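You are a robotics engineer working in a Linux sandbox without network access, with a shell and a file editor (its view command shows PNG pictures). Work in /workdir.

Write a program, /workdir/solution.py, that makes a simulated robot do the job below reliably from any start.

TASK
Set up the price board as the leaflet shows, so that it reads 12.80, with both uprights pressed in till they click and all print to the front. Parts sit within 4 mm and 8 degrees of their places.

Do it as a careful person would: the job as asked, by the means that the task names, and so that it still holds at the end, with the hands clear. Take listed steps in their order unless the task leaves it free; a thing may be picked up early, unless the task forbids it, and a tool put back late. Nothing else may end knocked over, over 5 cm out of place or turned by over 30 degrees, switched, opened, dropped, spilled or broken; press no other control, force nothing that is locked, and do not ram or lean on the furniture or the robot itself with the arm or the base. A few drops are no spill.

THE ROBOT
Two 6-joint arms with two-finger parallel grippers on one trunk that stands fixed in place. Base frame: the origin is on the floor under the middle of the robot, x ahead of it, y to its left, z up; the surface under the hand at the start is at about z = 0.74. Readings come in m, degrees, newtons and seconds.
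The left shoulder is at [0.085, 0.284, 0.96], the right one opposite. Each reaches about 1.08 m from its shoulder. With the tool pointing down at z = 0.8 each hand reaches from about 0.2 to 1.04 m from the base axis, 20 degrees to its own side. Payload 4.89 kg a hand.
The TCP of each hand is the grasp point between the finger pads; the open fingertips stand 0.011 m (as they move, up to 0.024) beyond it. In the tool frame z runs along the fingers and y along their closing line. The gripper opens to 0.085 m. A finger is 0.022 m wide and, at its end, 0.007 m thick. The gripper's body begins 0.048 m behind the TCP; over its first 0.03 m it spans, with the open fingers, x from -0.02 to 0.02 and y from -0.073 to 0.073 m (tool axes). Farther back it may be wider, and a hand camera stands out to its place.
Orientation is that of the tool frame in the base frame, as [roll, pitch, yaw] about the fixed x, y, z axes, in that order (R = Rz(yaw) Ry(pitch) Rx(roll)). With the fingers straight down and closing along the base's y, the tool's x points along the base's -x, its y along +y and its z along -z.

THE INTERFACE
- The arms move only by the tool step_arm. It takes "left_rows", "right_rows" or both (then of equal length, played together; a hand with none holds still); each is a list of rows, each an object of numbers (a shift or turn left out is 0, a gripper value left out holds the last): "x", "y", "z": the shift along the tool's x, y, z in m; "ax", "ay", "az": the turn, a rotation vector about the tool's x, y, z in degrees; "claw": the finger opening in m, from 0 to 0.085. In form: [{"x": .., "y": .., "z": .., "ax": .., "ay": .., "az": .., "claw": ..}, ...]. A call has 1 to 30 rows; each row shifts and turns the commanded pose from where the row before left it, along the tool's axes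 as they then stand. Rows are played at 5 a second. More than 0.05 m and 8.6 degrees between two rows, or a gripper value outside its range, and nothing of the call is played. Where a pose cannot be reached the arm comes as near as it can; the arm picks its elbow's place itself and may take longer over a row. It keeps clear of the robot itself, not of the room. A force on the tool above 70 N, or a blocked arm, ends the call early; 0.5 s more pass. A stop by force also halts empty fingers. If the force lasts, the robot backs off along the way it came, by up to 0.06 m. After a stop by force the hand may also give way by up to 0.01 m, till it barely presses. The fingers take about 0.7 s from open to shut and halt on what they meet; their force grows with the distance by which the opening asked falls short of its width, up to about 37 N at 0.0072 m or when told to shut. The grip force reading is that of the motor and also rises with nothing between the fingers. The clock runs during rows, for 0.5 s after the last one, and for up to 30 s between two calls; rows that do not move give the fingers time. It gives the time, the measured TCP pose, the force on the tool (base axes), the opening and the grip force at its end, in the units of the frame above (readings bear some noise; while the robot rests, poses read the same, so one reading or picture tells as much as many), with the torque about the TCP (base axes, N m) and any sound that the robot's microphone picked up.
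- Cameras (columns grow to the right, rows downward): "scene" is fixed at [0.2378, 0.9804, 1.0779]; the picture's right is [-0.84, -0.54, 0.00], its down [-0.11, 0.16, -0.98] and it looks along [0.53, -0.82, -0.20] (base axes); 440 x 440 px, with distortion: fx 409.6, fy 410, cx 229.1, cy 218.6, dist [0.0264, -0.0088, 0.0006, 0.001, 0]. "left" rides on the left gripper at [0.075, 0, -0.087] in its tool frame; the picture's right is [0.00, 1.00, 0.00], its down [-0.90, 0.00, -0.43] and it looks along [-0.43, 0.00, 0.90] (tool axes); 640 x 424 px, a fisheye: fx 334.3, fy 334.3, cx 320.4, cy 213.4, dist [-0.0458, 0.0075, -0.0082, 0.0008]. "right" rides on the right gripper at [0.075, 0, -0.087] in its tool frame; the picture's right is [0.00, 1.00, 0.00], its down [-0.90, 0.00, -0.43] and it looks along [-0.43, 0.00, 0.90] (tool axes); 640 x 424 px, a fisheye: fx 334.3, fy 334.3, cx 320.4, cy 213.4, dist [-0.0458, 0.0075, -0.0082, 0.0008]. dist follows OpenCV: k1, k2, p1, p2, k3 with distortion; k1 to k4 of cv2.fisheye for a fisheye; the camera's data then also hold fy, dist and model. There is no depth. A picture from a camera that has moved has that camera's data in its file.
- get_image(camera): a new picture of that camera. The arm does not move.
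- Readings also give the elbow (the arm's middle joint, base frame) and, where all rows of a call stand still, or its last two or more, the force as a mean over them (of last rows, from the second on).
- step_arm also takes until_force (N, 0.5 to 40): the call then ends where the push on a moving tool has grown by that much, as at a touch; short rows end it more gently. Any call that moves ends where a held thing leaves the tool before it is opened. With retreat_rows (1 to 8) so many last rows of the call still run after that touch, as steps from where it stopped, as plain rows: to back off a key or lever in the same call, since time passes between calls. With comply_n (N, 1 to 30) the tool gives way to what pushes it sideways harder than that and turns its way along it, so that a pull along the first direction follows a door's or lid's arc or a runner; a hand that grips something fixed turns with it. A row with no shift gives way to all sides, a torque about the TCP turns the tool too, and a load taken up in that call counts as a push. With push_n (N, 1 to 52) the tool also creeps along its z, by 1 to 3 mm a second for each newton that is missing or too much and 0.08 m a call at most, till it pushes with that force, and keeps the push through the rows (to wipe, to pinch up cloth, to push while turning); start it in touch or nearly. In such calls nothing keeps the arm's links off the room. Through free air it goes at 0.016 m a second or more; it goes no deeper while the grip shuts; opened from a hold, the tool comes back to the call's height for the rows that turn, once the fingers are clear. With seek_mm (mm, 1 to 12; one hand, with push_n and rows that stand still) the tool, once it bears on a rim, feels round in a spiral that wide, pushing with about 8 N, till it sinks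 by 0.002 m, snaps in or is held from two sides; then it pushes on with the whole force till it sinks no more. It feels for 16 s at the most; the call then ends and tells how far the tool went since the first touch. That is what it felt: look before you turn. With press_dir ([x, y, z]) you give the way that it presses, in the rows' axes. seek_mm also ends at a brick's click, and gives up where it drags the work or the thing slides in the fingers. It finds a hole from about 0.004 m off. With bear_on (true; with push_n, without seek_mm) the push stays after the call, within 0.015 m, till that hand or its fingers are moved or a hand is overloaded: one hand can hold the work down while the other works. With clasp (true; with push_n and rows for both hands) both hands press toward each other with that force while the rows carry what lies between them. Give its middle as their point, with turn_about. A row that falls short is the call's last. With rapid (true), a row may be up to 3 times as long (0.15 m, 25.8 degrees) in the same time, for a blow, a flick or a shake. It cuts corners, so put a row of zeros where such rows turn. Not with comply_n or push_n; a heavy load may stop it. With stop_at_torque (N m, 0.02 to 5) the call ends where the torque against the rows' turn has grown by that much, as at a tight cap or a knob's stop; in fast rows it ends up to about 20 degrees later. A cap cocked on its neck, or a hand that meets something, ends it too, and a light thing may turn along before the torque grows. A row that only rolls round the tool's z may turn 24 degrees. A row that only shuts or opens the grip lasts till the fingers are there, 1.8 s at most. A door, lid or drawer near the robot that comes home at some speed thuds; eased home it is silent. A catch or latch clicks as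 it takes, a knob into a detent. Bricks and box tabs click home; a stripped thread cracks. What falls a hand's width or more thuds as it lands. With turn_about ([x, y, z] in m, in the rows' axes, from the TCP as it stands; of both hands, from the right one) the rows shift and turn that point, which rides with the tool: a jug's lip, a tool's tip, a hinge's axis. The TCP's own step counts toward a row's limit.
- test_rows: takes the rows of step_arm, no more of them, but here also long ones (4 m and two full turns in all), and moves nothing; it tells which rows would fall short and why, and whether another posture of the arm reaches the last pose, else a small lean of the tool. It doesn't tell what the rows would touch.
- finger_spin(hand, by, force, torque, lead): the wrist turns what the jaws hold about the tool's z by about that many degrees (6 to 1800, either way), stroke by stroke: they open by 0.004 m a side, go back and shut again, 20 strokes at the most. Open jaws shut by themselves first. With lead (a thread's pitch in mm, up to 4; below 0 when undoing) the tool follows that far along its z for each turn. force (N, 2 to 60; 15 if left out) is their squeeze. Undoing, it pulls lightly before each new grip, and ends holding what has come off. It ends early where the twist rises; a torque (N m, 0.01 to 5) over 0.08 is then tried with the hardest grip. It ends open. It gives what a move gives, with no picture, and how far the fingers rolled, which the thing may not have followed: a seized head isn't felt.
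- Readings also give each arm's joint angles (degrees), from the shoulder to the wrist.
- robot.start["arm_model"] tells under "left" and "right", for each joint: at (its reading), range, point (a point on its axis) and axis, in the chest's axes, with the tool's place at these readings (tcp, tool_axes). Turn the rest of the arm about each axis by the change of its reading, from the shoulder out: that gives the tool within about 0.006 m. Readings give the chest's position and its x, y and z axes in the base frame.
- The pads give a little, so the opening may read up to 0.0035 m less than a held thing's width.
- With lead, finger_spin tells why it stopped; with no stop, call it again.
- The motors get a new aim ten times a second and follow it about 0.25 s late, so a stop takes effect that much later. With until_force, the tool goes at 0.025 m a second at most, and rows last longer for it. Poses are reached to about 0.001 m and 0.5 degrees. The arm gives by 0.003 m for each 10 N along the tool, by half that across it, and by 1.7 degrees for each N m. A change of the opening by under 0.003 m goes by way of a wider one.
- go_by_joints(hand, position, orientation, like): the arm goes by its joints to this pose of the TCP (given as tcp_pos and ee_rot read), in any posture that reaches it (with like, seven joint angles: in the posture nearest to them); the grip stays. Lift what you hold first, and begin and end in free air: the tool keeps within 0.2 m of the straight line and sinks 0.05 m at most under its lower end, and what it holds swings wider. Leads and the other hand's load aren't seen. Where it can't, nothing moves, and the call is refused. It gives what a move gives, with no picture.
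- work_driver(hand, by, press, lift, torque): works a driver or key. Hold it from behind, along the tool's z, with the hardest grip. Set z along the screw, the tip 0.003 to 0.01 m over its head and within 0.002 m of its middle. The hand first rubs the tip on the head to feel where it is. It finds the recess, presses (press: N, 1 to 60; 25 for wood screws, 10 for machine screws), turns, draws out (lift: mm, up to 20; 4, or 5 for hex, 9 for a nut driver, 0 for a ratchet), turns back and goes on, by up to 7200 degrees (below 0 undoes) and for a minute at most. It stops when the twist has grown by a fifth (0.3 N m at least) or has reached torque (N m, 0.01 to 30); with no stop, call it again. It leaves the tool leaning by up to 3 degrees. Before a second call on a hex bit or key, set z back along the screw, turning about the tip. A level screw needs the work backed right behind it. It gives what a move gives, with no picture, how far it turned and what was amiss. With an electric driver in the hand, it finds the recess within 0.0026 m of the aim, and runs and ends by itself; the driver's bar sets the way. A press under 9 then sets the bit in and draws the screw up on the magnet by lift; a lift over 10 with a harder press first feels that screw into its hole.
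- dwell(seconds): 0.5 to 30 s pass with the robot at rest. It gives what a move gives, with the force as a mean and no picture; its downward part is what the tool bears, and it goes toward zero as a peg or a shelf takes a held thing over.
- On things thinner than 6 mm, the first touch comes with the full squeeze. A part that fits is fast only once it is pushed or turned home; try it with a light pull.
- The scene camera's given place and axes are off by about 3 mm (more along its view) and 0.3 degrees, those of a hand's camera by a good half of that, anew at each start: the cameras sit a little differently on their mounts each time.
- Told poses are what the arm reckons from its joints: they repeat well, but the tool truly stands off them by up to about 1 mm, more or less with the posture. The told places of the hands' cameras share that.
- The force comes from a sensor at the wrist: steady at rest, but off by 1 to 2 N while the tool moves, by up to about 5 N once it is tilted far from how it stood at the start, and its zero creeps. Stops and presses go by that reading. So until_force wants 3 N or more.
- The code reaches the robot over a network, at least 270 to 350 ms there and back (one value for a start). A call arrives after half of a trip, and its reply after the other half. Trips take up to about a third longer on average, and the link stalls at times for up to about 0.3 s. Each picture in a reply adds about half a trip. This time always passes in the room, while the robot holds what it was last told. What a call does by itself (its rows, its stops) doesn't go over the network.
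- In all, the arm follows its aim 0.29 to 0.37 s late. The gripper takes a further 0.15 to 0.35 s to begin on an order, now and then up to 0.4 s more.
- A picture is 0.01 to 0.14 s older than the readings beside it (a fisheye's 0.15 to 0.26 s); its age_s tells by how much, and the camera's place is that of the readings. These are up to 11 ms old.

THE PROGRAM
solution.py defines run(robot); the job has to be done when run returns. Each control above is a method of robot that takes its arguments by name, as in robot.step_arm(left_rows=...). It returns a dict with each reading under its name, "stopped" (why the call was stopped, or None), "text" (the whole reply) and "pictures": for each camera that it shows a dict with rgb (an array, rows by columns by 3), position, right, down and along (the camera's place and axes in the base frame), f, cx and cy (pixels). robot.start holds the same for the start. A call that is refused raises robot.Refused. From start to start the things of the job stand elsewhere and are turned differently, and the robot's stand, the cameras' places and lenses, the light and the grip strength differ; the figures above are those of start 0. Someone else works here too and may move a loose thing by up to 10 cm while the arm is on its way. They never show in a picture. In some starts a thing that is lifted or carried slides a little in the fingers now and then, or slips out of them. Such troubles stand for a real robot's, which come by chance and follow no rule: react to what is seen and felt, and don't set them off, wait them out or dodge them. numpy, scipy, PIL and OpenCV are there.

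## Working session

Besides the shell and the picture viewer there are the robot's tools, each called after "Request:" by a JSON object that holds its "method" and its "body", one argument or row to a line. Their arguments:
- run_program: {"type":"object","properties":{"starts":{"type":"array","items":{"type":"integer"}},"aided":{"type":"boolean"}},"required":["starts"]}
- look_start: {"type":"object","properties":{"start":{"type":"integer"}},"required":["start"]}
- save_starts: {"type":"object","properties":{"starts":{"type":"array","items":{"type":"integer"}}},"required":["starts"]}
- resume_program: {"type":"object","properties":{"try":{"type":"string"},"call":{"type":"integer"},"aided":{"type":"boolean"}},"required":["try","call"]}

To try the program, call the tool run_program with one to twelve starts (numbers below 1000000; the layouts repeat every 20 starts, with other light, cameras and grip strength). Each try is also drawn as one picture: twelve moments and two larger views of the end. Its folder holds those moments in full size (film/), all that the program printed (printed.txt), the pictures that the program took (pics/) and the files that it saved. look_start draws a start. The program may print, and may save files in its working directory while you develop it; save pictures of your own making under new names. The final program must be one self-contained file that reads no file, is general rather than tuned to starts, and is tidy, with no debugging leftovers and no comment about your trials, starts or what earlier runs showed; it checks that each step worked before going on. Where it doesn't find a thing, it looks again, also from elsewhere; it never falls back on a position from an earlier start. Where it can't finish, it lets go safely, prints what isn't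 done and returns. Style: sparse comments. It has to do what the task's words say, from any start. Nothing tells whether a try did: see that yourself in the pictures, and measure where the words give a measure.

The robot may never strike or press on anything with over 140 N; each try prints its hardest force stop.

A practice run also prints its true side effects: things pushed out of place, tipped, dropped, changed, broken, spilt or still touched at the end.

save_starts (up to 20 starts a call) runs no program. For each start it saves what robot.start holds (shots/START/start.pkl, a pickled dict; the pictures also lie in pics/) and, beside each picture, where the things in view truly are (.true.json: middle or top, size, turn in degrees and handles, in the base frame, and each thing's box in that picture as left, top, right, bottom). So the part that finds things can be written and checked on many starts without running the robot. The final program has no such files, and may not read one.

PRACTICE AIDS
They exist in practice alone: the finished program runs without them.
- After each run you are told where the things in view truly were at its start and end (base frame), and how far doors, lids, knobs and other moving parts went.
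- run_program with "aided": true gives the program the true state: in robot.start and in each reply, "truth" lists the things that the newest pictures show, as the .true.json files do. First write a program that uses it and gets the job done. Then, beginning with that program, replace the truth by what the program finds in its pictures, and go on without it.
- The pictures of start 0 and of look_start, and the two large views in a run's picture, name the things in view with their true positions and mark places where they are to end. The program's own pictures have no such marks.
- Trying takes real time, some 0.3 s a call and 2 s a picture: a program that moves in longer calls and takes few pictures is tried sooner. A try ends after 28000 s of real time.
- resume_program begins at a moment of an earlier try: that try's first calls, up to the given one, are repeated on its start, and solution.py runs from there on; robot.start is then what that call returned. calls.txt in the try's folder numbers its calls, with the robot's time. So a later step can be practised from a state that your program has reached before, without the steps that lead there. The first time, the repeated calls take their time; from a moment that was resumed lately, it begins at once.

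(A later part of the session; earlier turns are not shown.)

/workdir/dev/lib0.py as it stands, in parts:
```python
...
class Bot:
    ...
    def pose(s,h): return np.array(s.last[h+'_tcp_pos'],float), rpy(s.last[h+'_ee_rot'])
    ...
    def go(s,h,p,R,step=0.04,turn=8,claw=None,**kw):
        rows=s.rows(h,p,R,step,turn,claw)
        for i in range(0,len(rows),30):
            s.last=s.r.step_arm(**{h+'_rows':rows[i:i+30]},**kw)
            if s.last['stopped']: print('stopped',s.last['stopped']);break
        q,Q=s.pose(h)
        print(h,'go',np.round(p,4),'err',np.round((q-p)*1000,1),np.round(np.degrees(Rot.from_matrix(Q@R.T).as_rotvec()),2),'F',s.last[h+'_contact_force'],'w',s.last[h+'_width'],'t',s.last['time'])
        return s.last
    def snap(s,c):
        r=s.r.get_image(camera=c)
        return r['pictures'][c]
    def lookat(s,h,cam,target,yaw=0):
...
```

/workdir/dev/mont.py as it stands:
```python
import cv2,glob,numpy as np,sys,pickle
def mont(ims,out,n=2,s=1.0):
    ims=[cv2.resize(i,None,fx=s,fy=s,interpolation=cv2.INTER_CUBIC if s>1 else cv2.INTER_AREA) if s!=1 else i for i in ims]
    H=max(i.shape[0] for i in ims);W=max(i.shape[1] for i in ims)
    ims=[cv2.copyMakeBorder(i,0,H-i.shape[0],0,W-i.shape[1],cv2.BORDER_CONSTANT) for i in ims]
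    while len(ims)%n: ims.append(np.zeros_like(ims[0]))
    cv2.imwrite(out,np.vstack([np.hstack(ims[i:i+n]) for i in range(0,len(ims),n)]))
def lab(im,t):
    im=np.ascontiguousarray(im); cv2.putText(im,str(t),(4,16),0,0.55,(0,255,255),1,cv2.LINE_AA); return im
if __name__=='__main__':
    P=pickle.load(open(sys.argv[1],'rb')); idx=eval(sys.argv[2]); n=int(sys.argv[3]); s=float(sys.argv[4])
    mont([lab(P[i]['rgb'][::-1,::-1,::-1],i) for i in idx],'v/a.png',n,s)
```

View /workdir/v/a.png

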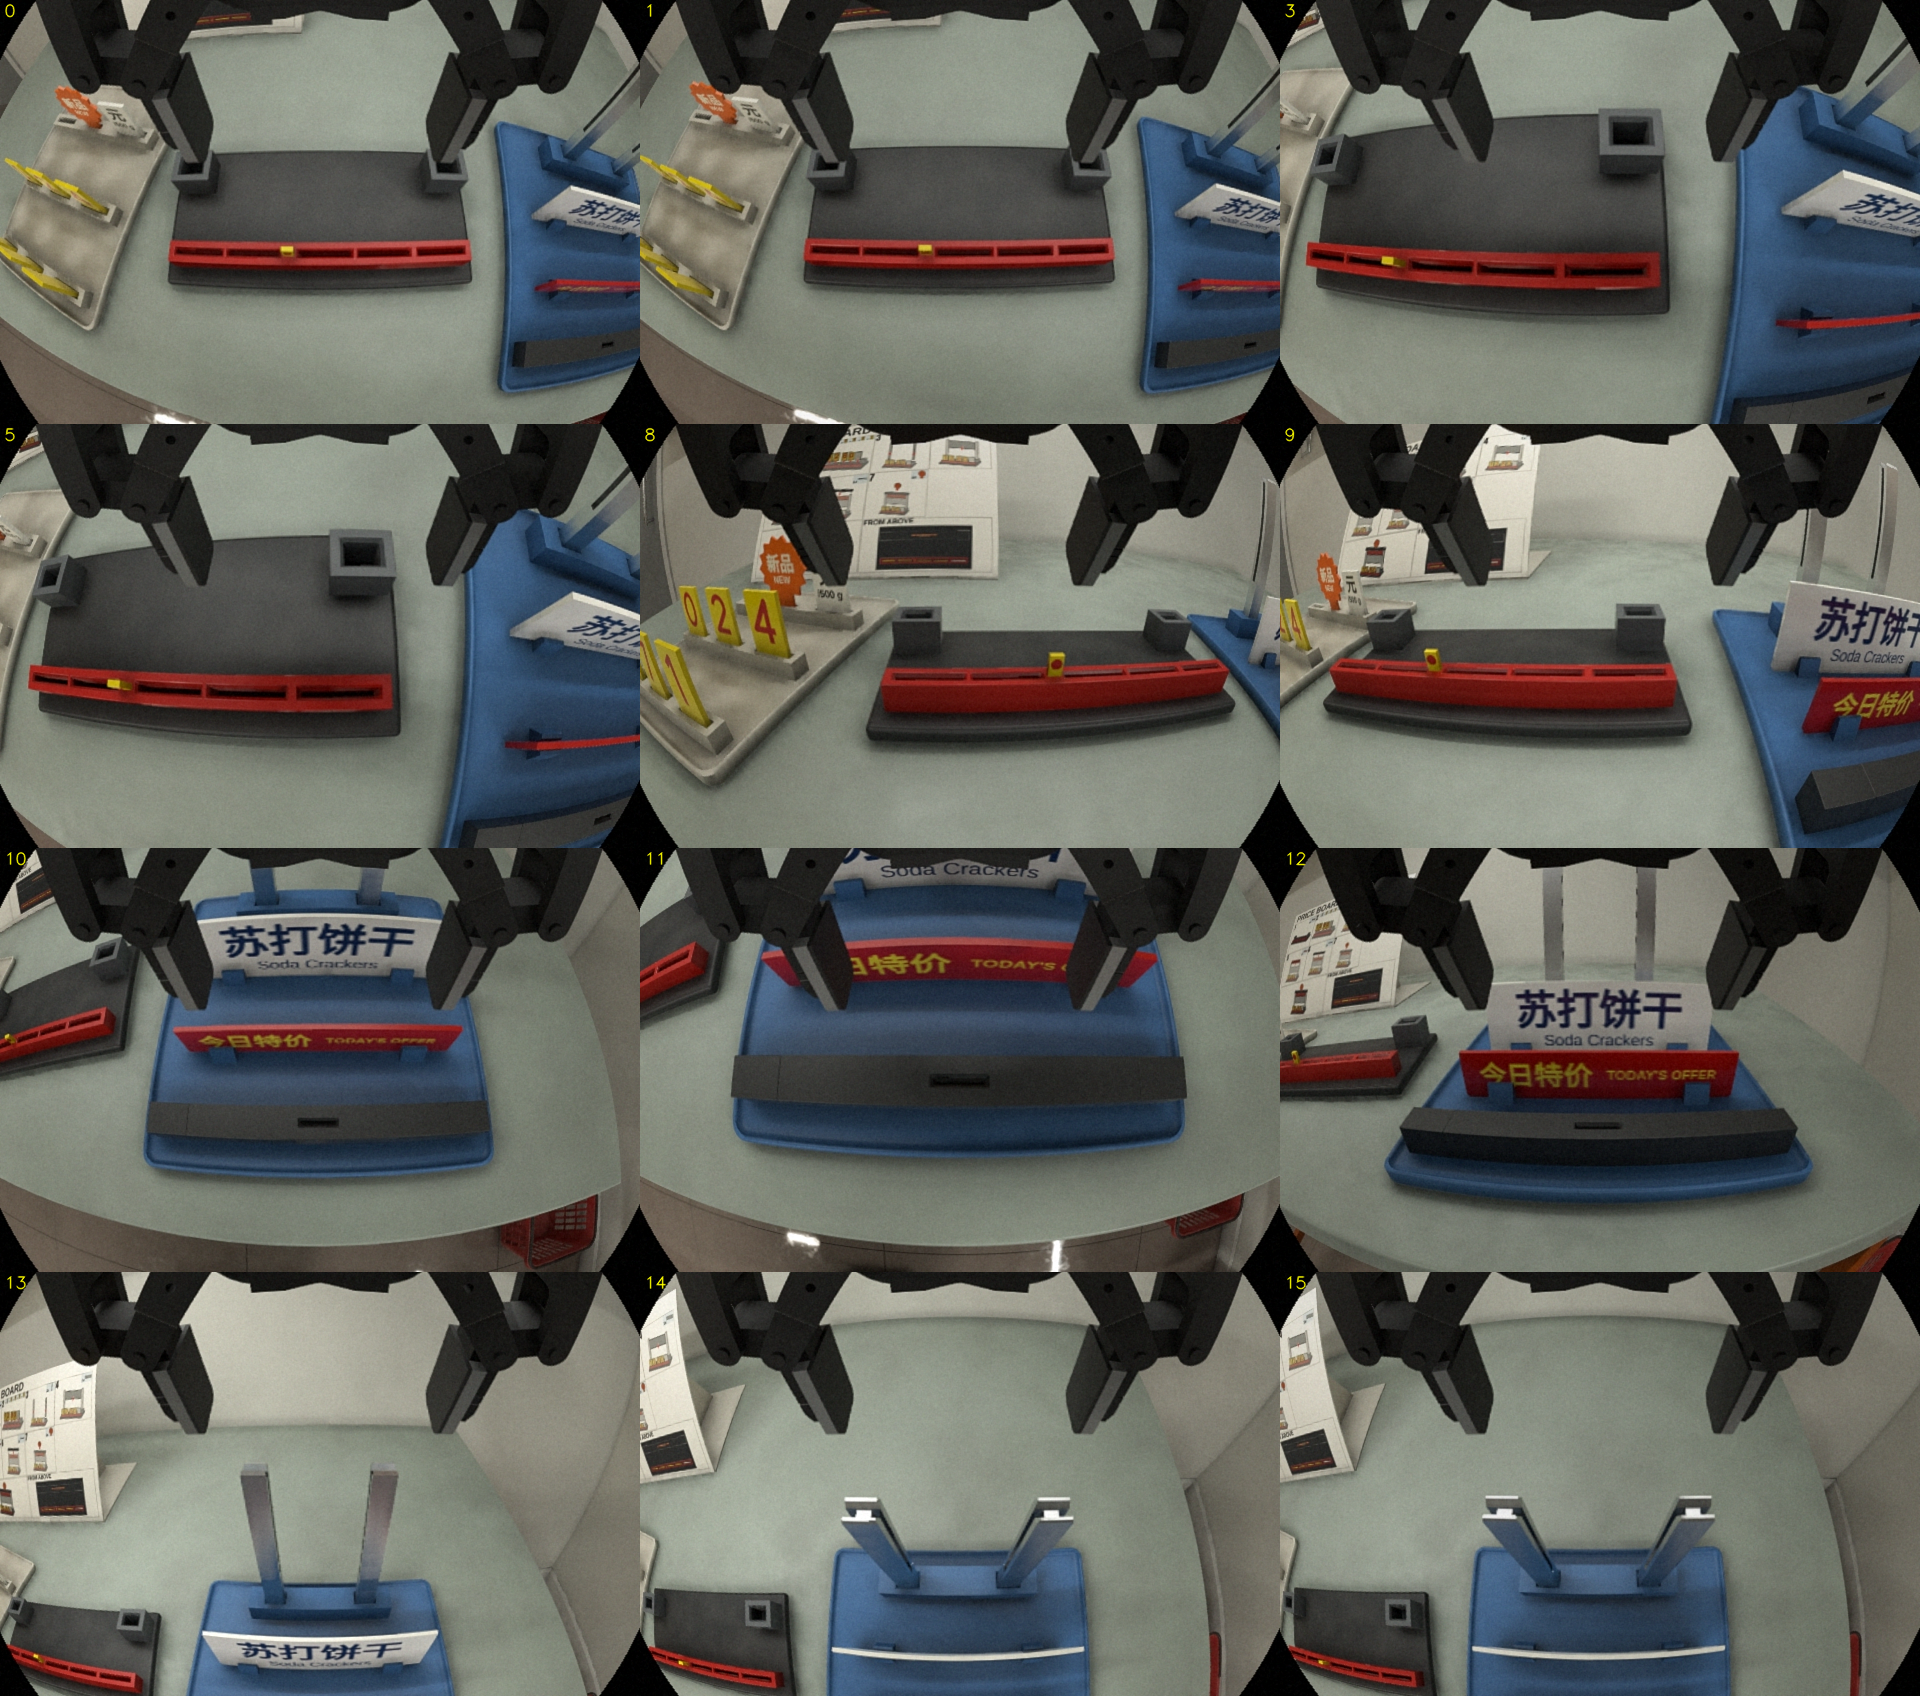

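```bash
cd /workdir; cat > dev/geo.py <<'E'
import numpy as np, cv2, pickle, json, sys
from scipy.spatial.transform import Rotation as Rot
sys.path.insert(0,'/workdir/dev')
from mont import mont, lab
def rpy(a): return Rot.from_euler('xyz', a, degrees=True).as_matrix()
def Rz(d): return rpy([0,0,d])
def Ry(d): return rpy([0,d,0])
def Rx(d): return rpy([d,0,0])
DOWN=np.diag([-1.,1,-1])
def proj(p,P):
    C=np.array([p['right'],p['down'],p['along']]); 
    Q=(np.asarray(P,float)-p['position'])@C.T
    r=np.hypot(Q[...,0],Q[...,1])+1e-12; th=np.arctan2(r,Q[...,2]); k=p['dist']; t2=th*th
    d=th*(1+t2*(k[0]+t2*(k[1]+t2*(k[2]+t2*k[3]))))
    return np.stack([p['cx']+p['f']*d*Q[...,0]/r,p['cy']+p['fy']*d*Q[...,1]/r],-1)
def ortho(p,O,u,v,ur,vr,res):
    us=np.arange(ur[0],ur[1],res); vs=np.arange(vr[1],vr[0],-res)
    U,V=np.meshgrid(us,vs)
    P=np.asarray(O)+U[...,None]*np.asarray(u)+V[...,None]*np.asarray(v)
    m=proj(p,P).astype(np.float32)
    return cv2.remap(p['rgb'][:,:,::-1].copy(),m[...,0],m[...,1],cv2.INTER_CUBIC)
def grid(im,ur,vr,res,step=0.01,g=1.0):
    im=np.clip((im/255.)**g*255,0,255).astype(np.uint8).copy()
    for u in np.arange(np.ceil(ur[0]/step),ur[1]/step)*step:
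        x=int(round((u-ur[0])/res)); cv2.line(im,(x,0),(x,8),(0,255,0)); cv2.putText(im,'%d'%round(u*1000),(x-10,20),0,0.35,(0,255,0))
    for v in np.arange(np.ceil(vr[0]/step),vr[1]/step)*step:
        y=int(round((vr[1]-v)/res)); cv2.line(im,(0,y),(8,y),(0,255,0)); cv2.putText(im,'%d'%round(v*1000),(10,y+4),0,0.35,(0,255,0))
    return im
def truth(s):
    th={}
    for c in ['scene','left','right']:
        for t in json.load(open(f'/workdir/shots/{s}/pics/000_{c}.true.json'))['things']:
            th[(t['name'],tuple(t['centre']))]=t
    out={}
    for k,t in th.items(): out.setdefault(k[0],[]).append(t)
    return out
E
python3 - <<'E'
import sys; sys.path.insert(0,'dev')
from geo import *
for s in [0,3,8,13,17]:
    S=pickle.load(open(f'shots/{s}/start.pkl','rb'))
    print(s,S['chest position'],S['left_tcp_pos'],S['right_tcp_pos'],S['right_ee_rot'],S['right_joint angles'],S['arm_model']['left']['point'][0],S['arm_model']['right']['point'][0])
    for c in ['left','right']:
        p=S['pictures'][c]; R=rpy(S[c+'_ee_rot']); print('   ',c,p['f'],p['fy'],p['cx'],p['cy'],p['dist'],np.round(R.T@(p['position']-S[c+'_tcp_pos']),4),np.round(R.T@p['along'],4),np.round(R.T@p['right'],4))
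for s in range(20):
    S=pickle.load(open(f'shots/{s}/start.pkl','rb'))
    print(s,S['chest position'],S['left_tcp_pos'],S['left_ee_rot'],S['right_tcp_pos'],S['right_ee_rot'],truth(s)['price board base'][0]['foot_top_z'])
P=pickle.load(open('runs/003_start8/pics.pkl','rb'))
B=np.array([0.802,0.097,0.74]);RB=Rz(-82)
ims=[]
for i,z in [(1,0.034),(3,0.034),(3,0.040)]:
    ur=(-0.145,0.145);vr=(-0.075,0.075)
    ims.append(grid(ortho(P[i],B+[0,0,z],RB[:,0],RB[:,1],ur,vr,0.00025),ur,vr,0.00025,g=0.7))
mont(ims,'v/a.png',1)
E
```

```text
0 [0.0001, -0.0001, 0.9601] [0.6661, 0.3944, 1.0181] [0.5659, -0.1794, 1.0266] [180.0, 0.1, 180.0] [11.6, 9.2, 0.0, 97.3, 106.5, 90.0, 11.6] [0.06, 0.42, 0.0] [0.06, -0.42, 0.0]
    left 334.3 334.3 320.4 213.4 [-0.0458  0.0075 -0.0082  0.0008] [ 0.0752  0.0004 -0.0882] [-4.298e-01  3.000e-04  9.030e-01] [ 4.e-04  1.e+00 -1.e-04]
    right 334.3 334.3 320.4 213.4 [-0.0458  0.0075 -0.0082  0.0008] [ 0.0754 -0.0002 -0.0877] [-0.4295  0.0013  0.9031] [ 2.0e-04  1.0e+00 -1.4e-03]
3 [-0.0, 0.0001, 0.9602] [0.5273, 0.2738, 1.0789] [0.4181, -0.5705, 1.1404] [180.0, 0.0, 180.0] [-43.0, -17.4, 0.0, 104.9, 87.6, 90.0, -43.0] [0.06, 0.42, 0.0] [0.06, -0.42, 0.0]
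    left 334.3 334.3 320.4 213.4 [-0.0458  0.0075 -0.0082  0.0008] [ 0.0756 -0.0004 -0.0885] [-4.290e-01  5.000e-04  9.033e-01] [-0.0011  1.     -0.0011]
    right 334.3 334.3 320.4 213.4 [-0.0458  0.0075 -0.0082  0.0008] [ 0.0749 -0.0002 -0.0875] [-4.293e-01 -2.000e-04  9.032e-01] [-2.1e-03  1.0e+00 -8.0e-04]
8 [0.0001, -0.0002, 0.9602] [0.614, 0.361, 1.079] [0.5544, -0.0835, 1.0432] [-180.0, 0.0, 180.0] [21.3, 13.7, 0.0, 89.3, 103.0, 90.0, 21.3] [0.06, 0.42, 0.0] [0.06, -0.42, 0.0]
    left 334.3 334.3 320.4 213.4 [-0.0458  0.0075 -0.0082  0.0008] [ 0.0754  0.0006 -0.0883] [-0.4302 -0.0011  0.9028] [3.0e-04 1.0e+00 1.4e-03]
    right 334.3 334.3 320.4 213.4 [-0.0458  0.0075 -0.0082  0.0008] [ 0.0753 -0.0005 -0.0873] [-4.303e-01 -4.000e-04  9.027e-01] [7.e-04 1.e+00 8.e-04]
13 [0.0001, -0.0001, 0.9601] [0.6457, 0.2096, 1.0243] [0.575, -0.331, 1.0685] [-179.9, -0.1, -180.0] [-5.1, 2.7, 0.0, 98.2, 100.8, 90.1, -5.0] [0.06, 0.42, 0.0] [0.06, -0.42, 0.0]
    left 334.3 334.3 320.4 213.4 [-0.0458  0.0075 -0.0082  0.0008] [ 0.0746 -0.     -0.088 ] [-4.293e-01  6.000e-04  9.031e-01] [ 3.e-04  1.e+00 -5.e-04]
    right 334.3 334.3 320.4 213.4 [-0.0458  0.0075 -0.0082  0.0008] [ 0.0755  0.0002 -0.0876] [-4.308e-01  8.000e-04  9.024e-01] [-9.0e-04  1.0e+00 -1.2e-03]
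17 [-0.0001, -0.0, 0.9599] [0.6432, 0.4585, 1.0673] [0.5528, -0.0932, 0.9964] [-180.0, 0.0, -180.0] [20.4, 14.6, 0.0, 95.3, 109.8, 90.0, 20.4] [0.06, 0.42, 0.0] [0.06, -0.42, 0.0]
    left 334.3 334.3 320.4 213.4 [-0.0458  0.0075 -0.0082  0.0008] [ 0.0747 -0.0001 -0.0881] [-4.313e-01  4.000e-04  9.022e-01] [-8.e-04  1.e+00 -8.e-04]
    right 334.3 334.3 320.4 213.4 [-0.0458  0.0075 -0.0082  0.0008] [ 0.0753 -0.0001 -0.0873] [-4.311e-01  5.000e-04  9.024e-01] [-9.e-04  1.e+00 -1.e-03]
0 [0.0001, -0.0001, 0.9601] [0.6661, 0.3944, 1.0181] [180.0, 0.1, 180.0] [0.5659, -0.1794, 1.0266] [180.0, 0.1, 180.0] [0.74, 0.788]
1 [-0.0001, 0.0001, 0.9601] [0.6765, 0.4006, 1.0499] [-180.0, -0.1, 179.9] [0.6264, -0.1653, 1.0622] [180.0, 0.0, 180.0] [0.74, 0.788]
2 [0.0001, 0.0001, 0.9599] [0.5859, 0.2884, 1.0859] [180.0, 0.0, -180.0] [0.6518, -0.2421, 1.0424] [180.0, 0.0, 179.9] [0.74, 0.788]
3 [-0.0, 0.0001, 0.9602] [0.5273, 0.2738, 1.0789] [-180.0, 0.0, -180.0] [0.4181, -0.5705, 1.1404] [180.0, 0.0, 180.0] [0.74, 0.788]
4 [0.0001, -0.0001, 0.9601] [0.5682, 0.2862, 1.0694] [-179.7, -0.3, -179.9] [0.5395, -0.1499, 1.0233] [-180.0, 0.0, -179.9] [0.74, 0.788]
5 [0.0, -0.0, 0.96] [0.5918, 0.4235, 1.0421] [180.0, -0.1, 180.0] [0.6681, -0.1623, 0.9976] [179.9, 0.0, -179.9] [0.74, 0.788]
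6 [-0.0, -0.0, 0.9601] [0.5101, 0.2331, 1.0813] [-180.0, 0.0, -180.0] [0.5342, -0.171, 1.0502] [-180.0, 0.1, 180.0] [0.74, 0.788]
7 [-0.0001, -0.0002, 0.9599] [0.6065, 0.3191, 1.073] [-180.0, 0.0, -180.0] [0.6689, -0.1719, 1.0296] [-180.0, 0.0, -180.0] [0.74, 0.788]
8 [0.0001, -0.0002, 0.9602] [0.614, 0.361, 1.079] [180.0, 0.0, -180.0] [0.5544, -0.0835, 1.0432] [-180.0, 0.0, 180.0] [0.74, 0.788]
9 [-0.0, 0.0, 0.9601] [0.5977, 0.4105, 1.0279] [-180.0, 0.0, -180.0] [0.5388, -0.155, 1.0371] [-180.0, 0.0, 180.0] [0.74, 0.788]
10 [0.0002, 0.0001, 0.96] [0.5178, 0.3135, 0.9911] [180.0, 0.0, 180.0] [0.6326, -0.19, 1.0213] [-180.0, 0.0, 180.0] [0.74, 0.788]
11 [0.0, 0.0001, 0.9601] [0.7059, 0.3699, 0.9946] [-179.9, 0.0, 179.9] [0.5304, -0.1817, 1.0696] [-180.0, 0.0, 180.0] [0.74, 0.788]
12 [0.0001, 0.0001, 0.96] [0.4923, 0.2676, 1.0536] [179.9, -0.1, -179.9] [0.5277, -0.1879, 1.0548] [-180.0, 0.0, -179.9] [0.74, 0.788]
13 [0.0001, -0.0001, 0.9601] [0.6457, 0.2096, 1.0243] [-180.0, 0.0, 180.0] [0.575, -0.331, 1.0685] [-179.9, -0.1, -180.0] [0.74, 0.788]
14 [-0.0001, -0.0001, 0.9599] [0.6146, 0.3478, 1.0224] [180.0, 0.1, -179.9] [0.5376, -0.1593, 1.0479] [-180.0, 0.0, -180.0] [0.74, 0.788]
15 [-0.0001, 0.0, 0.9599] [0.5972, 0.2629, 1.0694] [-180.0, 0.1, 180.0] [0.6664, -0.3192, 0.99] [-179.9, 0.0, 180.0] [0.74, 0.788]
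16 [-0.0, 0.0001, 0.9601] [0.4841, 0.3535, 1.0388] [-180.0, 0.0, 180.0] [0.6354, -0.1677, 1.0313] [180.0, 0.0, -179.9] [0.74, 0.788]
17 [-0.0001, -0.0, 0.9599] [0.6432, 0.4585, 1.0673] [180.0, 0.0, -180.0] [0.5528, -0.0932, 0.9964] [-180.0, 0.0, -180.0] [0.74, 0.788]
18 [-0.0001, 0.0001, 0.9598] [0.6875, 0.1868, 0.9885] [-180.0, 0.0, 180.0] [0.6747, -0.4092, 1.0296] [180.0, -0.1, 179.8] [0.74, 0.788]
19 [-0.0, -0.0, 0.96] [0.5926, 0.4032, 1.0528] [-179.9, -0.2, 179.9] [0.5701, -0.2093, 1.0698] [180.0, 0.0, 180.0] [0.74, 0.788]
```

View /workdir/v/a.png

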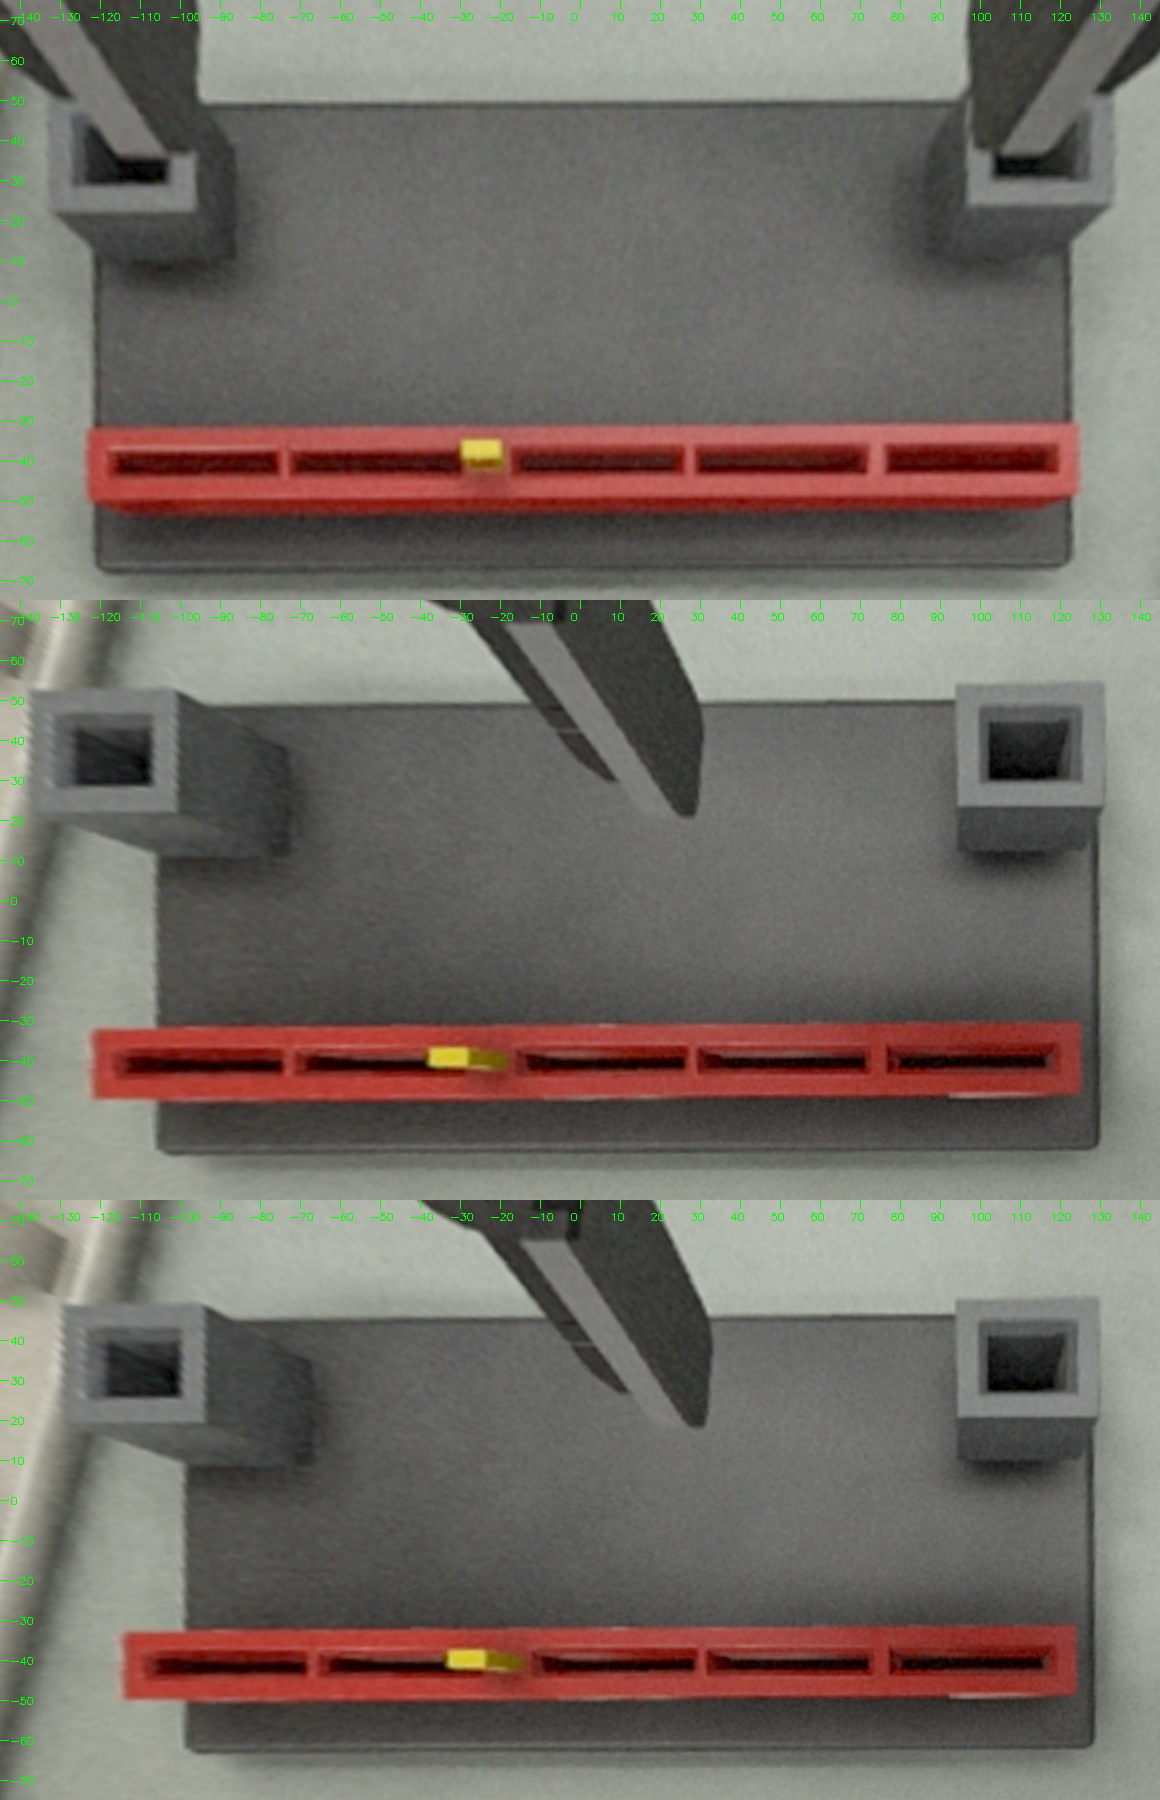

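```bash
cd /workdir; cat > dev/e3.py <<'E'
def run(robot):
    b=Bot(robot)
    pics=[]
    def shot(h):
        p=b.snap(h); p['read']={k:v for k,v in b.last.items() if k not in('pictures','text')}; pics.append(p)
    def rows(h,rs,**kw):
        b.last=robot.step_arm(**{h+'_rows':rs},**kw); L=b.last
        print('  rows',len(rs),L[h+'_tcp_pos'],L[h+'_ee_rot'],'F',L[h+'_contact_force'],L[h+'_torque'],'w',L[h+'_width'],L[h+'_grasp_force'],L['stopped'],[ (k,v) for k,v in L.items() if not k.startswith(('left','right','chest')) and k not in('text','pictures','stopped')])
    def dwell(h):
        b.last=L=robot.dwell(seconds=0.6); print('  dwell',L[h+'_tcp_pos'],L[h+'_ee_rot'],'F',L[h+'_contact_force'],L[h+'_torque'],L[h+'_width'])
    h='right'
    print('start',b.last['right_tcp_pos'])
    rows(h,[dict(x=-0.04)]*2); dwell(h); rows(h,[dict()]*2); rows(h,[dict()]*2)
    rows(h,[dict(x=0.04)]*2); dwell(h); rows(h,[dict()]*2)
    for i in range(4): rows(h,[dict(y=0.0005)])
    for i in range(4): rows(h,[dict(y=-0.0005)])
    for i in range(3): rows(h,[dict(az=0.2)])
    for i in range(3): rows(h,[dict(az=-0.2)])
    B=np.array([0.802,0.097,0.74]); RB=Rz(-82)
    def bb(x,y,z): return B+RB@np.array([x,y,z])
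    h='left'
    b.go('right',[0.55,-0.3,1.1],DOWN)
    R=Rz(-82)@DOWN
    b.go(h,bb(0.004,-0.04,0.10),R,claw=0.04); dwell(h); b.go(h,bb(0.004,-0.04,0.10),R); shot(h)
    b.go(h,bb(0.004,-0.04,0.04),R,step=0.02)
    b.go(h,bb(0.004,-0.04,0.0),R,step=0.01,until_force=4); print(b.last['text'])
    rows(h,[dict(z=-0.007)]);dwell(h)
    rows(h,[dict(claw=0)]);dwell(h); shot(h)
    rows(h,[dict(z=-0.01)]*5);dwell(h); shot(h); shot('scene')
    p,R=b.pose(h)
    b.go(h,[0.66,0.08,p[2]],Rz(-90)@DOWN,step=0.015); dwell(h)
    rows(h,[dict(z=0.01)]*6,until_force=8);dwell(h)
    rows(h,[dict(claw=0.04)]); rows(h,[dict(z=-0.03)]*3); shot(h)
    b.go(h,[0.55,0.3,1.05],DOWN,claw=0.085)
    # rail
    h='right'
    R=Rz(90)@DOWN
    b.go(h,[0.692,-0.225,0.9],R,claw=0.05); shot(h)
    b.go(h,[0.692,-0.225,0.78],R,step=0.02)
    b.go(h,[0.692,-0.225,0.74],R,step=0.01,until_force=4)
    rows(h,[dict(z=-0.007)]);dwell(h)
    rows(h,[dict(claw=0)]);dwell(h); shot(h)
    rows(h,[dict(z=-0.02)]*8);dwell(h); shot(h)
    R2=Rx(75)@DOWN
    b.go(h,[0.62,-0.15,1.05],DOWN)
    b.go(h,[0.62,-0.05,1.05],R2)
    p,Rr=b.pose(h)
    for dx in (0,0.11,-0.11):
        b.lookat('left',p+[dx,0.17,0.0],p+[dx,0,0.0],-90); dwell('left'); shot('left')
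    b.go('left',[0.55,0.35,1.05],DOWN)
    b.go(h,[0.62,-0.15,1.05],DOWN)
    b.go(h,[0.692,-0.225,0.85],R)
    b.go(h,[0.692,-0.225,0.74],R,step=0.01,until_force=4)
    rows(h,[dict(claw=0.05)]); rows(h,[dict(z=-0.04)]*6)
    pickle.dump(pics,open('pics.pkl','wb'))
E
cat dev/lib0.py dev/e3.py > solution.py
```

```text
(no output)
```

Request:
{"method": "run_program", "body": {
  "starts": [8]
}}

```text
start 8: the program ran to its end; ended at 125 s after 74 calls; force stops 0; side effects: none; picture: runs/004_start8/film.png
truly, at the start (base frame, m): price board base middle [0.802, 0.097, 0.764], turned -82.0 degrees; figure one tile middle [0.684, 0.337, 0.783], turned -98.0 degrees; figure two tile middle [0.782, 0.39, 0.783], turned -98.0 degrees; figure eight tile middle [0.702, 0.467, 0.783], turned -98.0 degrees; figure zero tile middle [0.791, 0.455, 0.783], turned -98.0 degrees; unit tile middle [0.862, 0.313, 0.783], turned -98.0 degrees; name panel middle [0.83, -0.225, 0.785], turned -90.0 degrees; offer panel middle [0.755, -0.225, 0.768], turned -90.0 degrees; top rail middle [0.692, -0.225, 0.759], turned -90.0 degrees; star flash middle [0.871, 0.378, 0.795], turned -98.0 degrees; grooved upright middle [0.907, -0.175, 0.85], turned -90.0 degrees; grooved upright middle [0.907, -0.275, 0.85], turned -90.0 degrees; figure seven tile middle [0.693, 0.402, 0.783], turned -98.0 degrees; figure four tile middle [0.773, 0.325, 0.783], turned -98.0 degrees; figure rack middle [0.802, 0.387, 0.752], turned -98.0 degrees; frame rack middle [0.8, -0.225, 0.757], turned -90.0 degrees
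truly, at the end (base frame, m): price board base middle [0.795, 0.097, 0.764], turned -82.0 degrees; figure one tile middle [0.684, 0.337, 0.783], turned -98.0 degrees; figure two tile middle [0.782, 0.39, 0.783], turned -98.0 degrees; figure eight tile middle [0.702, 0.467, 0.783], turned -98.0 degrees; figure zero tile middle [0.791, 0.455, 0.783], turned -98.0 degrees; unit tile middle [0.862, 0.313, 0.783], turned -98.0 degrees; name panel middle [0.83, -0.225, 0.785], turned -90.0 degrees; offer panel middle [0.755, -0.225, 0.768], turned -90.0 degrees; top rail middle [0.692, -0.225, 0.759], turned -90.0 degrees; star flash middle [0.871, 0.378, 0.795], turned -98.0 degrees; grooved upright middle [0.907, -0.175, 0.85], turned -90.0 degrees; grooved upright middle [0.907, -0.275, 0.85], turned -90.0 degrees; frame rack middle [0.8, -0.225, 0.757], turned -90.0 degrees; figure seven tile middle [0.693, 0.402, 0.783], turned -98.0 degrees; figure four tile middle [0.773, 0.325, 0.783], turned -98.0 degrees; figure rack middle [0.802, 0.387, 0.752], turned -98.0 degrees
ng as the tool got
right go [ 0.692 -0.225  0.74 ] err [ 0.  -0.5 28.6] [-0.2 -0.   0.2] F [0.2, 0.2, 1.4] w 0.0504 t 75.0
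  rows 1 [0.6922, -0.2254, 0.7753] [-179.9, -0.2, -89.8] F [0.3, 0.0, 0.0] [0.01, 0.04, -0.02] w 0.0504 0.0 None [('time', 76.1)]
  dwell [0.6921, -0.2254, 0.7751] [-179.9, -0.2, -89.8] F [0.1, 0.1, -0.1] [-0.02, 0.0, -0.01] 0.0504
  rows 1 [0.6921, -0.2254, 0.7752] [-179.9, -0.2, -89.8] F [0.6, 0.0, 0.0] [-0.01, 0.07, 0.0] w 0.0241 20.9 None [('time', 79.8)]
  dwell [0.6921, -0.2255, 0.7752] [180.0, -0.3, -89.8] F [-0.5, -0.6, 0.7] [0.28, -0.01, 0.03] 0.0241
  rows 8 [0.6913, -0.2253, 0.9355] [-179.9, -0.2, -89.8] F [0.5, 0.1, -0.9] [0.01, 0.06, -0.01] w 0.0241 21.2 None [('time', 84.4)]
  dwell [0.6914, -0.2253, 0.9354] [-179.9, -0.3, -89.8] F [0.1, -0.1, -0.8] [0.02, 0.01, -0.01] 0.0241
right go [ 0.62 -0.15  1.05] err [ 0.2 -0.6  0.5] [ 0.5 -0.1  0.1] F [0.4, 0.1, -1.2] w 0.0241 t 89.8
right go [ 0.62 -0.05  1.05] err [ 0.7 -0.1 -0.1] [-0.1  0.1 -0.1] F [2.5, 1.8, -0.2] w 0.0241 t 92.7
left go [0.6207 0.0091 1.0801] err [ 0.   0.5 -0.3] [-0.2  -0.13  0.07] F [-2.8, -1.6, -0.6] w 0.0852 t 96.8
  dwell [0.6206, 0.0095, 1.08] [179.7, 64.6, 89.8] F [-2.9, -1.9, -0.4] [0.16, -0.16, 0.38] 0.0852
left go [0.7307 0.0091 1.0801] err [-0.3 -0.8 -0.1] [ 0.    0.09 -0.18] F [-2.7, -1.9, -0.8] w 0.0852 t 100.4
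  dwell [0.7305, 0.0085, 1.0802] [179.9, 64.6, 89.9] F [-2.8, -2.2, -0.8] [0.13, -0.17, 0.36] 0.0852
left go [0.5107 0.0091 1.0801] err [-0.4  0.5  0.8] [0.1  0.13 0.03] F [-2.1, -1.7, -0.9] w 0.0852 t 104.5
  dwell [0.5107, 0.0096, 1.0807] [-179.6, 64.3, 90.2] F [-2.4, -2.0, -0.8] [0.11, -0.14, 0.31] 0.0852
left go [0.55 0.35 1.05] err [-0.9  0.1  0.8] [-0.1  0.1  0.3] F [0.4, -0.4, 0.0] w 0.0852 t 110.5
right go [ 0.62 -0.15  1.05] err [-0.9 -0.4  0.5] [ 0.1 -0.1  0. ] F [0.3, 0.7, -0.9] w 0.0241 t 113.4
right go [ 0.692 -0.225  0.85 ] err [-0.6 -0.6 -0.7] [-0.  -0.1 -0.1] F [0.1, 0.2, -0.8] w 0.0241 t 116.8
stopped stopped in row 9 (right hand): the force on the tool changed by as much as was asked; the commanded pose now lies on the row's line, as far along as the tool got
right go [ 0.692 -0.225  0.74 ] err [-0.1 -0.1 37.1] [-0.  -0.1 -0.2] F [-0.4, 0.0, 1.8] w 0.0241 t 121.1
  rows 1 [0.6918, -0.2249, 0.7771] [179.7, -0.3, -90.2] F [0.3, -0.3, 0.0] [0.03, 0.02, -0.01] w 0.0504 0.0 None [('time', 122.7)]
  rows 6 [0.6916, -0.2246, 1.0172] [179.8, -0.3, -90.2] F [0.2, 0.0, -0.1] [0.02, 0.04, -0.02] w 0.0504 0.1 None [('time', 124.9)]
```

```bash
cd /workdir; grep -v -E "^(left|right)_(joint|elbow|ee|tcp|cont|torq|width|grasp)|^chest" runs/004_start8/printed.txt | head -52 | cut -c1-230; python3 dev/mont.py runs/004_start8/pics.pkl "range(10)" 3 1
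```

```text
start [0.5544, -0.0835, 1.0432]
  rows 2 [0.6345, -0.0832, 1.043] [-180.0, -0.1, 180.0] F [-0.3, -0.1, -0.3] [0.0, -0.04, 0.0] w 0.0852 0.1 None [('time', 1.3)]
  dwell [0.6344, -0.0833, 1.0431] [-180.0, 0.0, 180.0] F [-0.3, -0.4, -0.4] [0.05, -0.05, 0.0] 0.0852
  rows 2 [0.6344, -0.0833, 1.0431] [-180.0, 0.0, 180.0] F [-0.2, 0.1, 0.1] [-0.02, -0.04, 0.0] w 0.0852 0.1 None [('time', 4.1)]
  rows 2 [0.6344, -0.0833, 1.0431] [-180.0, 0.0, 180.0] F [-0.3, -0.1, -0.2] [0.01, -0.05, 0.0] w 0.0852 0.0 None [('time', 5.5)]
  rows 2 [0.5546, -0.0839, 1.043] [-180.0, 0.2, -180.0] F [-0.2, -0.4, -0.4] [0.07, -0.03, -0.01] w 0.0852 0.0 None [('time', 6.9)]
  dwell [0.5545, -0.0838, 1.0431] [-180.0, 0.0, 180.0] F [0.2, -0.3, -0.5] [0.06, 0.02, -0.01] 0.0852
  rows 2 [0.5545, -0.0838, 1.0432] [-180.0, 0.0, 180.0] F [0.4, 0.0, -0.4] [0.02, 0.06, -0.02] w 0.0852 0.1 None [('time', 9.7)]
  rows 1 [0.5545, -0.0838, 1.0432] [-180.0, 0.0, 180.0] F [0.0, 0.1, 0.1] [-0.01, -0.01, -0.01] w 0.0852 0.1 None [('time', 10.9)]
  rows 1 [0.5542, -0.0823, 1.043] [-180.0, 0.0, 180.0] F [0.3, -0.5, 0.0] [0.07, 0.03, -0.02] w 0.0852 0.0 None [('time', 12.1)]
  rows 1 [0.5543, -0.0825, 1.0431] [-180.0, 0.0, 180.0] F [0.2, -0.1, 0.0] [0.01, 0.01, -0.01] w 0.0852 0.0 None [('time', 13.3)]
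  rows 1 [0.5543, -0.0812, 1.0433] [-180.0, 0.0, 180.0] F [0.1, -0.5, 0.3] [0.09, -0.01, -0.01] w 0.0852 0.0 None [('time', 14.5)]
  rows 1 [0.5544, -0.0814, 1.0434] [-180.0, 0.0, 180.0] F [0.2, -0.4, 0.0] [0.07, 0.02, -0.01] w 0.0852 0.0 None [('time', 15.9)]
  rows 1 [0.5542, -0.083, 1.0431] [-180.0, 0.0, 180.0] F [0.0, -0.3, 0.0] [0.05, 0.01, -0.01] w 0.0852 0.0 None [('time', 17.1)]
  rows 1 [0.5542, -0.0829, 1.0431] [-180.0, 0.0, 180.0] F [0.2, -0.2, 0.0] [0.03, 0.03, -0.01] w 0.0852 0.1 None [('time', 18.3)]
  rows 1 [0.5541, -0.0829, 1.0431] [-180.0, 0.0, 180.0] F [0.4, -0.4, 0.1] [0.05, 0.07, -0.01] w 0.0852 0.0 None [('time', 19.5)]
  rows 1 [0.5542, -0.0829, 1.0431] [-180.0, 0.0, 180.0] F [0.0, -0.3, 0.0] [0.04, 0.0, -0.01] w 0.0852 0.1 None [('time', 20.7)]
  rows 1 [0.5548, -0.0838, 1.0432] [-180.0, 0.0, 179.5] F [0.0, -0.1, 0.1] [0.02, 0.0, -0.01] w 0.0852 0.1 None [('time', 21.9)]
  rows 1 [0.5547, -0.0837, 1.0432] [-180.0, 0.0, 179.5] F [-0.1, -0.4, -0.1] [0.04, 0.01, -0.01] w 0.0852 0.0 None [('time', 23.1)]
  rows 1 [0.5547, -0.0837, 1.0432] [-180.0, 0.0, 179.5] F [0.0, 0.0, -0.1] [0.0, -0.01, -0.02] w 0.0852 0.0 None [('time', 24.4)]
  rows 1 [0.5547, -0.0837, 1.0432] [-180.0, 0.0, 179.5] F [0.0, -0.1, 0.1] [-0.01, 0.0, -0.01] w 0.0852 0.1 None [('time', 25.6)]
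  rows 1 [0.5547, -0.0837, 1.0432] [180.0, 0.0, 180.0] F [0.3, 0.1, 0.2] [-0.01, 0.03, -0.01] w 0.0852 0.1 None [('time', 26.8)]
right go [ 0.55 -0.3   1.1 ] err [-0.9  0.2  0.3] [ 0.2 -0.1  0. ] F [-0.2, -0.4, 0.1] w 0.0852 t 29.0
left go [0.7629 0.0875 0.84  ] err [0.5 1.  0.9] [-0.31  0.06  0.2 ] F [0.0, 0.0, -0.1] w 0.04 t 33.1
  dwell [0.7634, 0.0886, 0.8409] [-179.9, 0.3, 98.2] F [0.1, -0.1, 0.1] [0.0, 0.01, 0.02] 0.04
left go [0.7629 0.0875 0.84  ] err [-0.8 -0.4 -0.2] [ 0.4   0.05 -0.3 ] F [0.2, 0.1, -0.2] w 0.04 t 36.6
left go [0.7629 0.0875 0.78  ] err [ 0.7 -0.7  0. ] [ 0.04 -0.3   0.2 ] F [0.2, -0.3, -0.1] w 0.04 t 38.7
stopped stopped in row 2 (left hand): the force on the tool changed by as much as was asked; the commanded pose now lies on the row's line, as far along as the tool got
left go [0.7629 0.0875 0.74  ] err [ 0.7 -0.5 36.5] [ 0.03 -0.2   0.2 ] F [-0.1, -0.3, 1.2] w 0.04 t 40.1
time: 40.1
left joints allow a turn about the tool's z of: [100.0, -240.0]
stopped in row 2 (left hand): the force on the tool changed by as much as was asked; the commanded pose now lies on the row's line, as far along as the tool got
  rows 1 [0.7635, 0.0868, 0.7831] [179.7, 0.0, 98.2] F [-0.1, -0.1, -0.3] [0.02, 0.0, 0.0] w 0.04 0.1 None [('time', 41.3)]
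  dwell [0.7636, 0.087, 0.7837] [179.7, 0.0, 98.2] F [0.0, 0.0, -0.1] [0.03, 0.0, 0.02] 0.04
  rows 1 [0.7632, 0.087, 0.7837] [-179.9, 0.3, 98.2] F [-1.5, 0.0, 0.0] [-0.15, -0.02, 0.02] w 0.0179 21.1 None [('time', 44.5)]
  dwell [0.7632, 0.087, 0.7837] [-179.8, 0.3, 98.2] F [-2.3, -0.6, -0.1] [0.22, 0.07, -0.02] 0.0179
  rows 5 [0.7637, 0.0868, 0.8394] [179.8, 0.1, 98.1] F [0.1, -0.1, -0.2] [0.01, 0.0, 0.01] w 0.0 16.8 stopped in row 5 (left hand): the held thing left the tool; the commanded pose is now the measured one [('time', 48.6), ('stoppe
  dwell [0.7637, 0.0869, 0.839] [179.8, 0.1, 98.1] F [0.0, 0.3, -0.1] [-0.02, 0.01, 0.01] 0.0
left go [0.66  0.08  0.839] err [ 0.8 -0.2 -0.1] [-0.2 -0.   0.1] F [0.4, -0.4, 0.1] w 0.0 t 53.5
  dwell [0.6608, 0.08, 0.8387] [180.0, 0.2, 90.1] F [0.3, -0.3, 0.1] [0.05, 0.04, 0.0] 0.0
  rows 6 [0.6606, 0.0801, 0.7788] [-179.9, 0.2, 90.1] F [0.2, -0.4, 0.4] [0.06, 0.03, 0.03] w 0.0 16.7 None [('time', 58.3)]
  dwell [0.6606, 0.0801, 0.779] [180.0, 0.2, 90.1] F [0.1, -0.4, 0.1] [0.08, 0.02, 0.02] 0.0
  rows 1 [0.6606, 0.0801, 0.779] [180.0, 0.2, 90.1] F [0.3, -0.4, 0.3] [0.07, 0.04, 0.03] w 0.04 0.0 None [('time', 61.5)]
  rows 3 [0.6606, 0.0803, 0.8687] [180.0, 0.2, 90.1] F [0.2, 0.3, -0.3] [-0.02, 0.02, 0.0] w 0.04 0.0 None [('time', 63.1)]
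left go [0.55 0.3  1.05] err [ 0.2 -1.2  0.5] [-0.1  0.  -0. ] F [0.3, 0.0, 0.1] w 0.0852 t 67.0
right go [ 0.692 -0.225  0.9  ] err [ 0.2  0.2 -1.1] [ 0.1  0.2 -0.2] F [0.1, 0.0, 0.4] w 0.0504 t 70.4
right go [ 0.692 -0.225  0.78 ] err [ 0.3 -0.4  0.9] [-0.3 -0.1  0.2] F [0.6, -0.1, 0.6] w 0.0504 t 73.2
stopped stopped in row 3 (right hand): the force on the tool changed by as much as was asked; the commanded pose now lies on the row's line, as far along as the tool got
right go [ 0.692 -0.225  0.74 ] err [ 0.  -0.5 28.6] [-0.2 -0.   0.2] F [0.2, 0.2, 1.4] w 0.0504 t 75.0
  rows 1 [0.6922, -0.2254, 0.7753] [-179.9, -0.2, -89.8] F [0.3, 0.0, 0.0] [0.01, 0.04, -0.02] w 0.0504 0.0 None [('time', 76.1)]
  dwell [0.6921, -0.2254, 0.7751] [-179.9, -0.2, -89.8] F [0.1, 0.1, -0.1] [-0.02, 0.0, -0.01] 0.0504
  rows 1 [0.6921, -0.2254, 0.7752] [-179.9, -0.2, -89.8] F [0.6, 0.0, 0.0] [-0.01, 0.07, 0.0] w 0.0241 20.9 None [('time', 79.8)]
```

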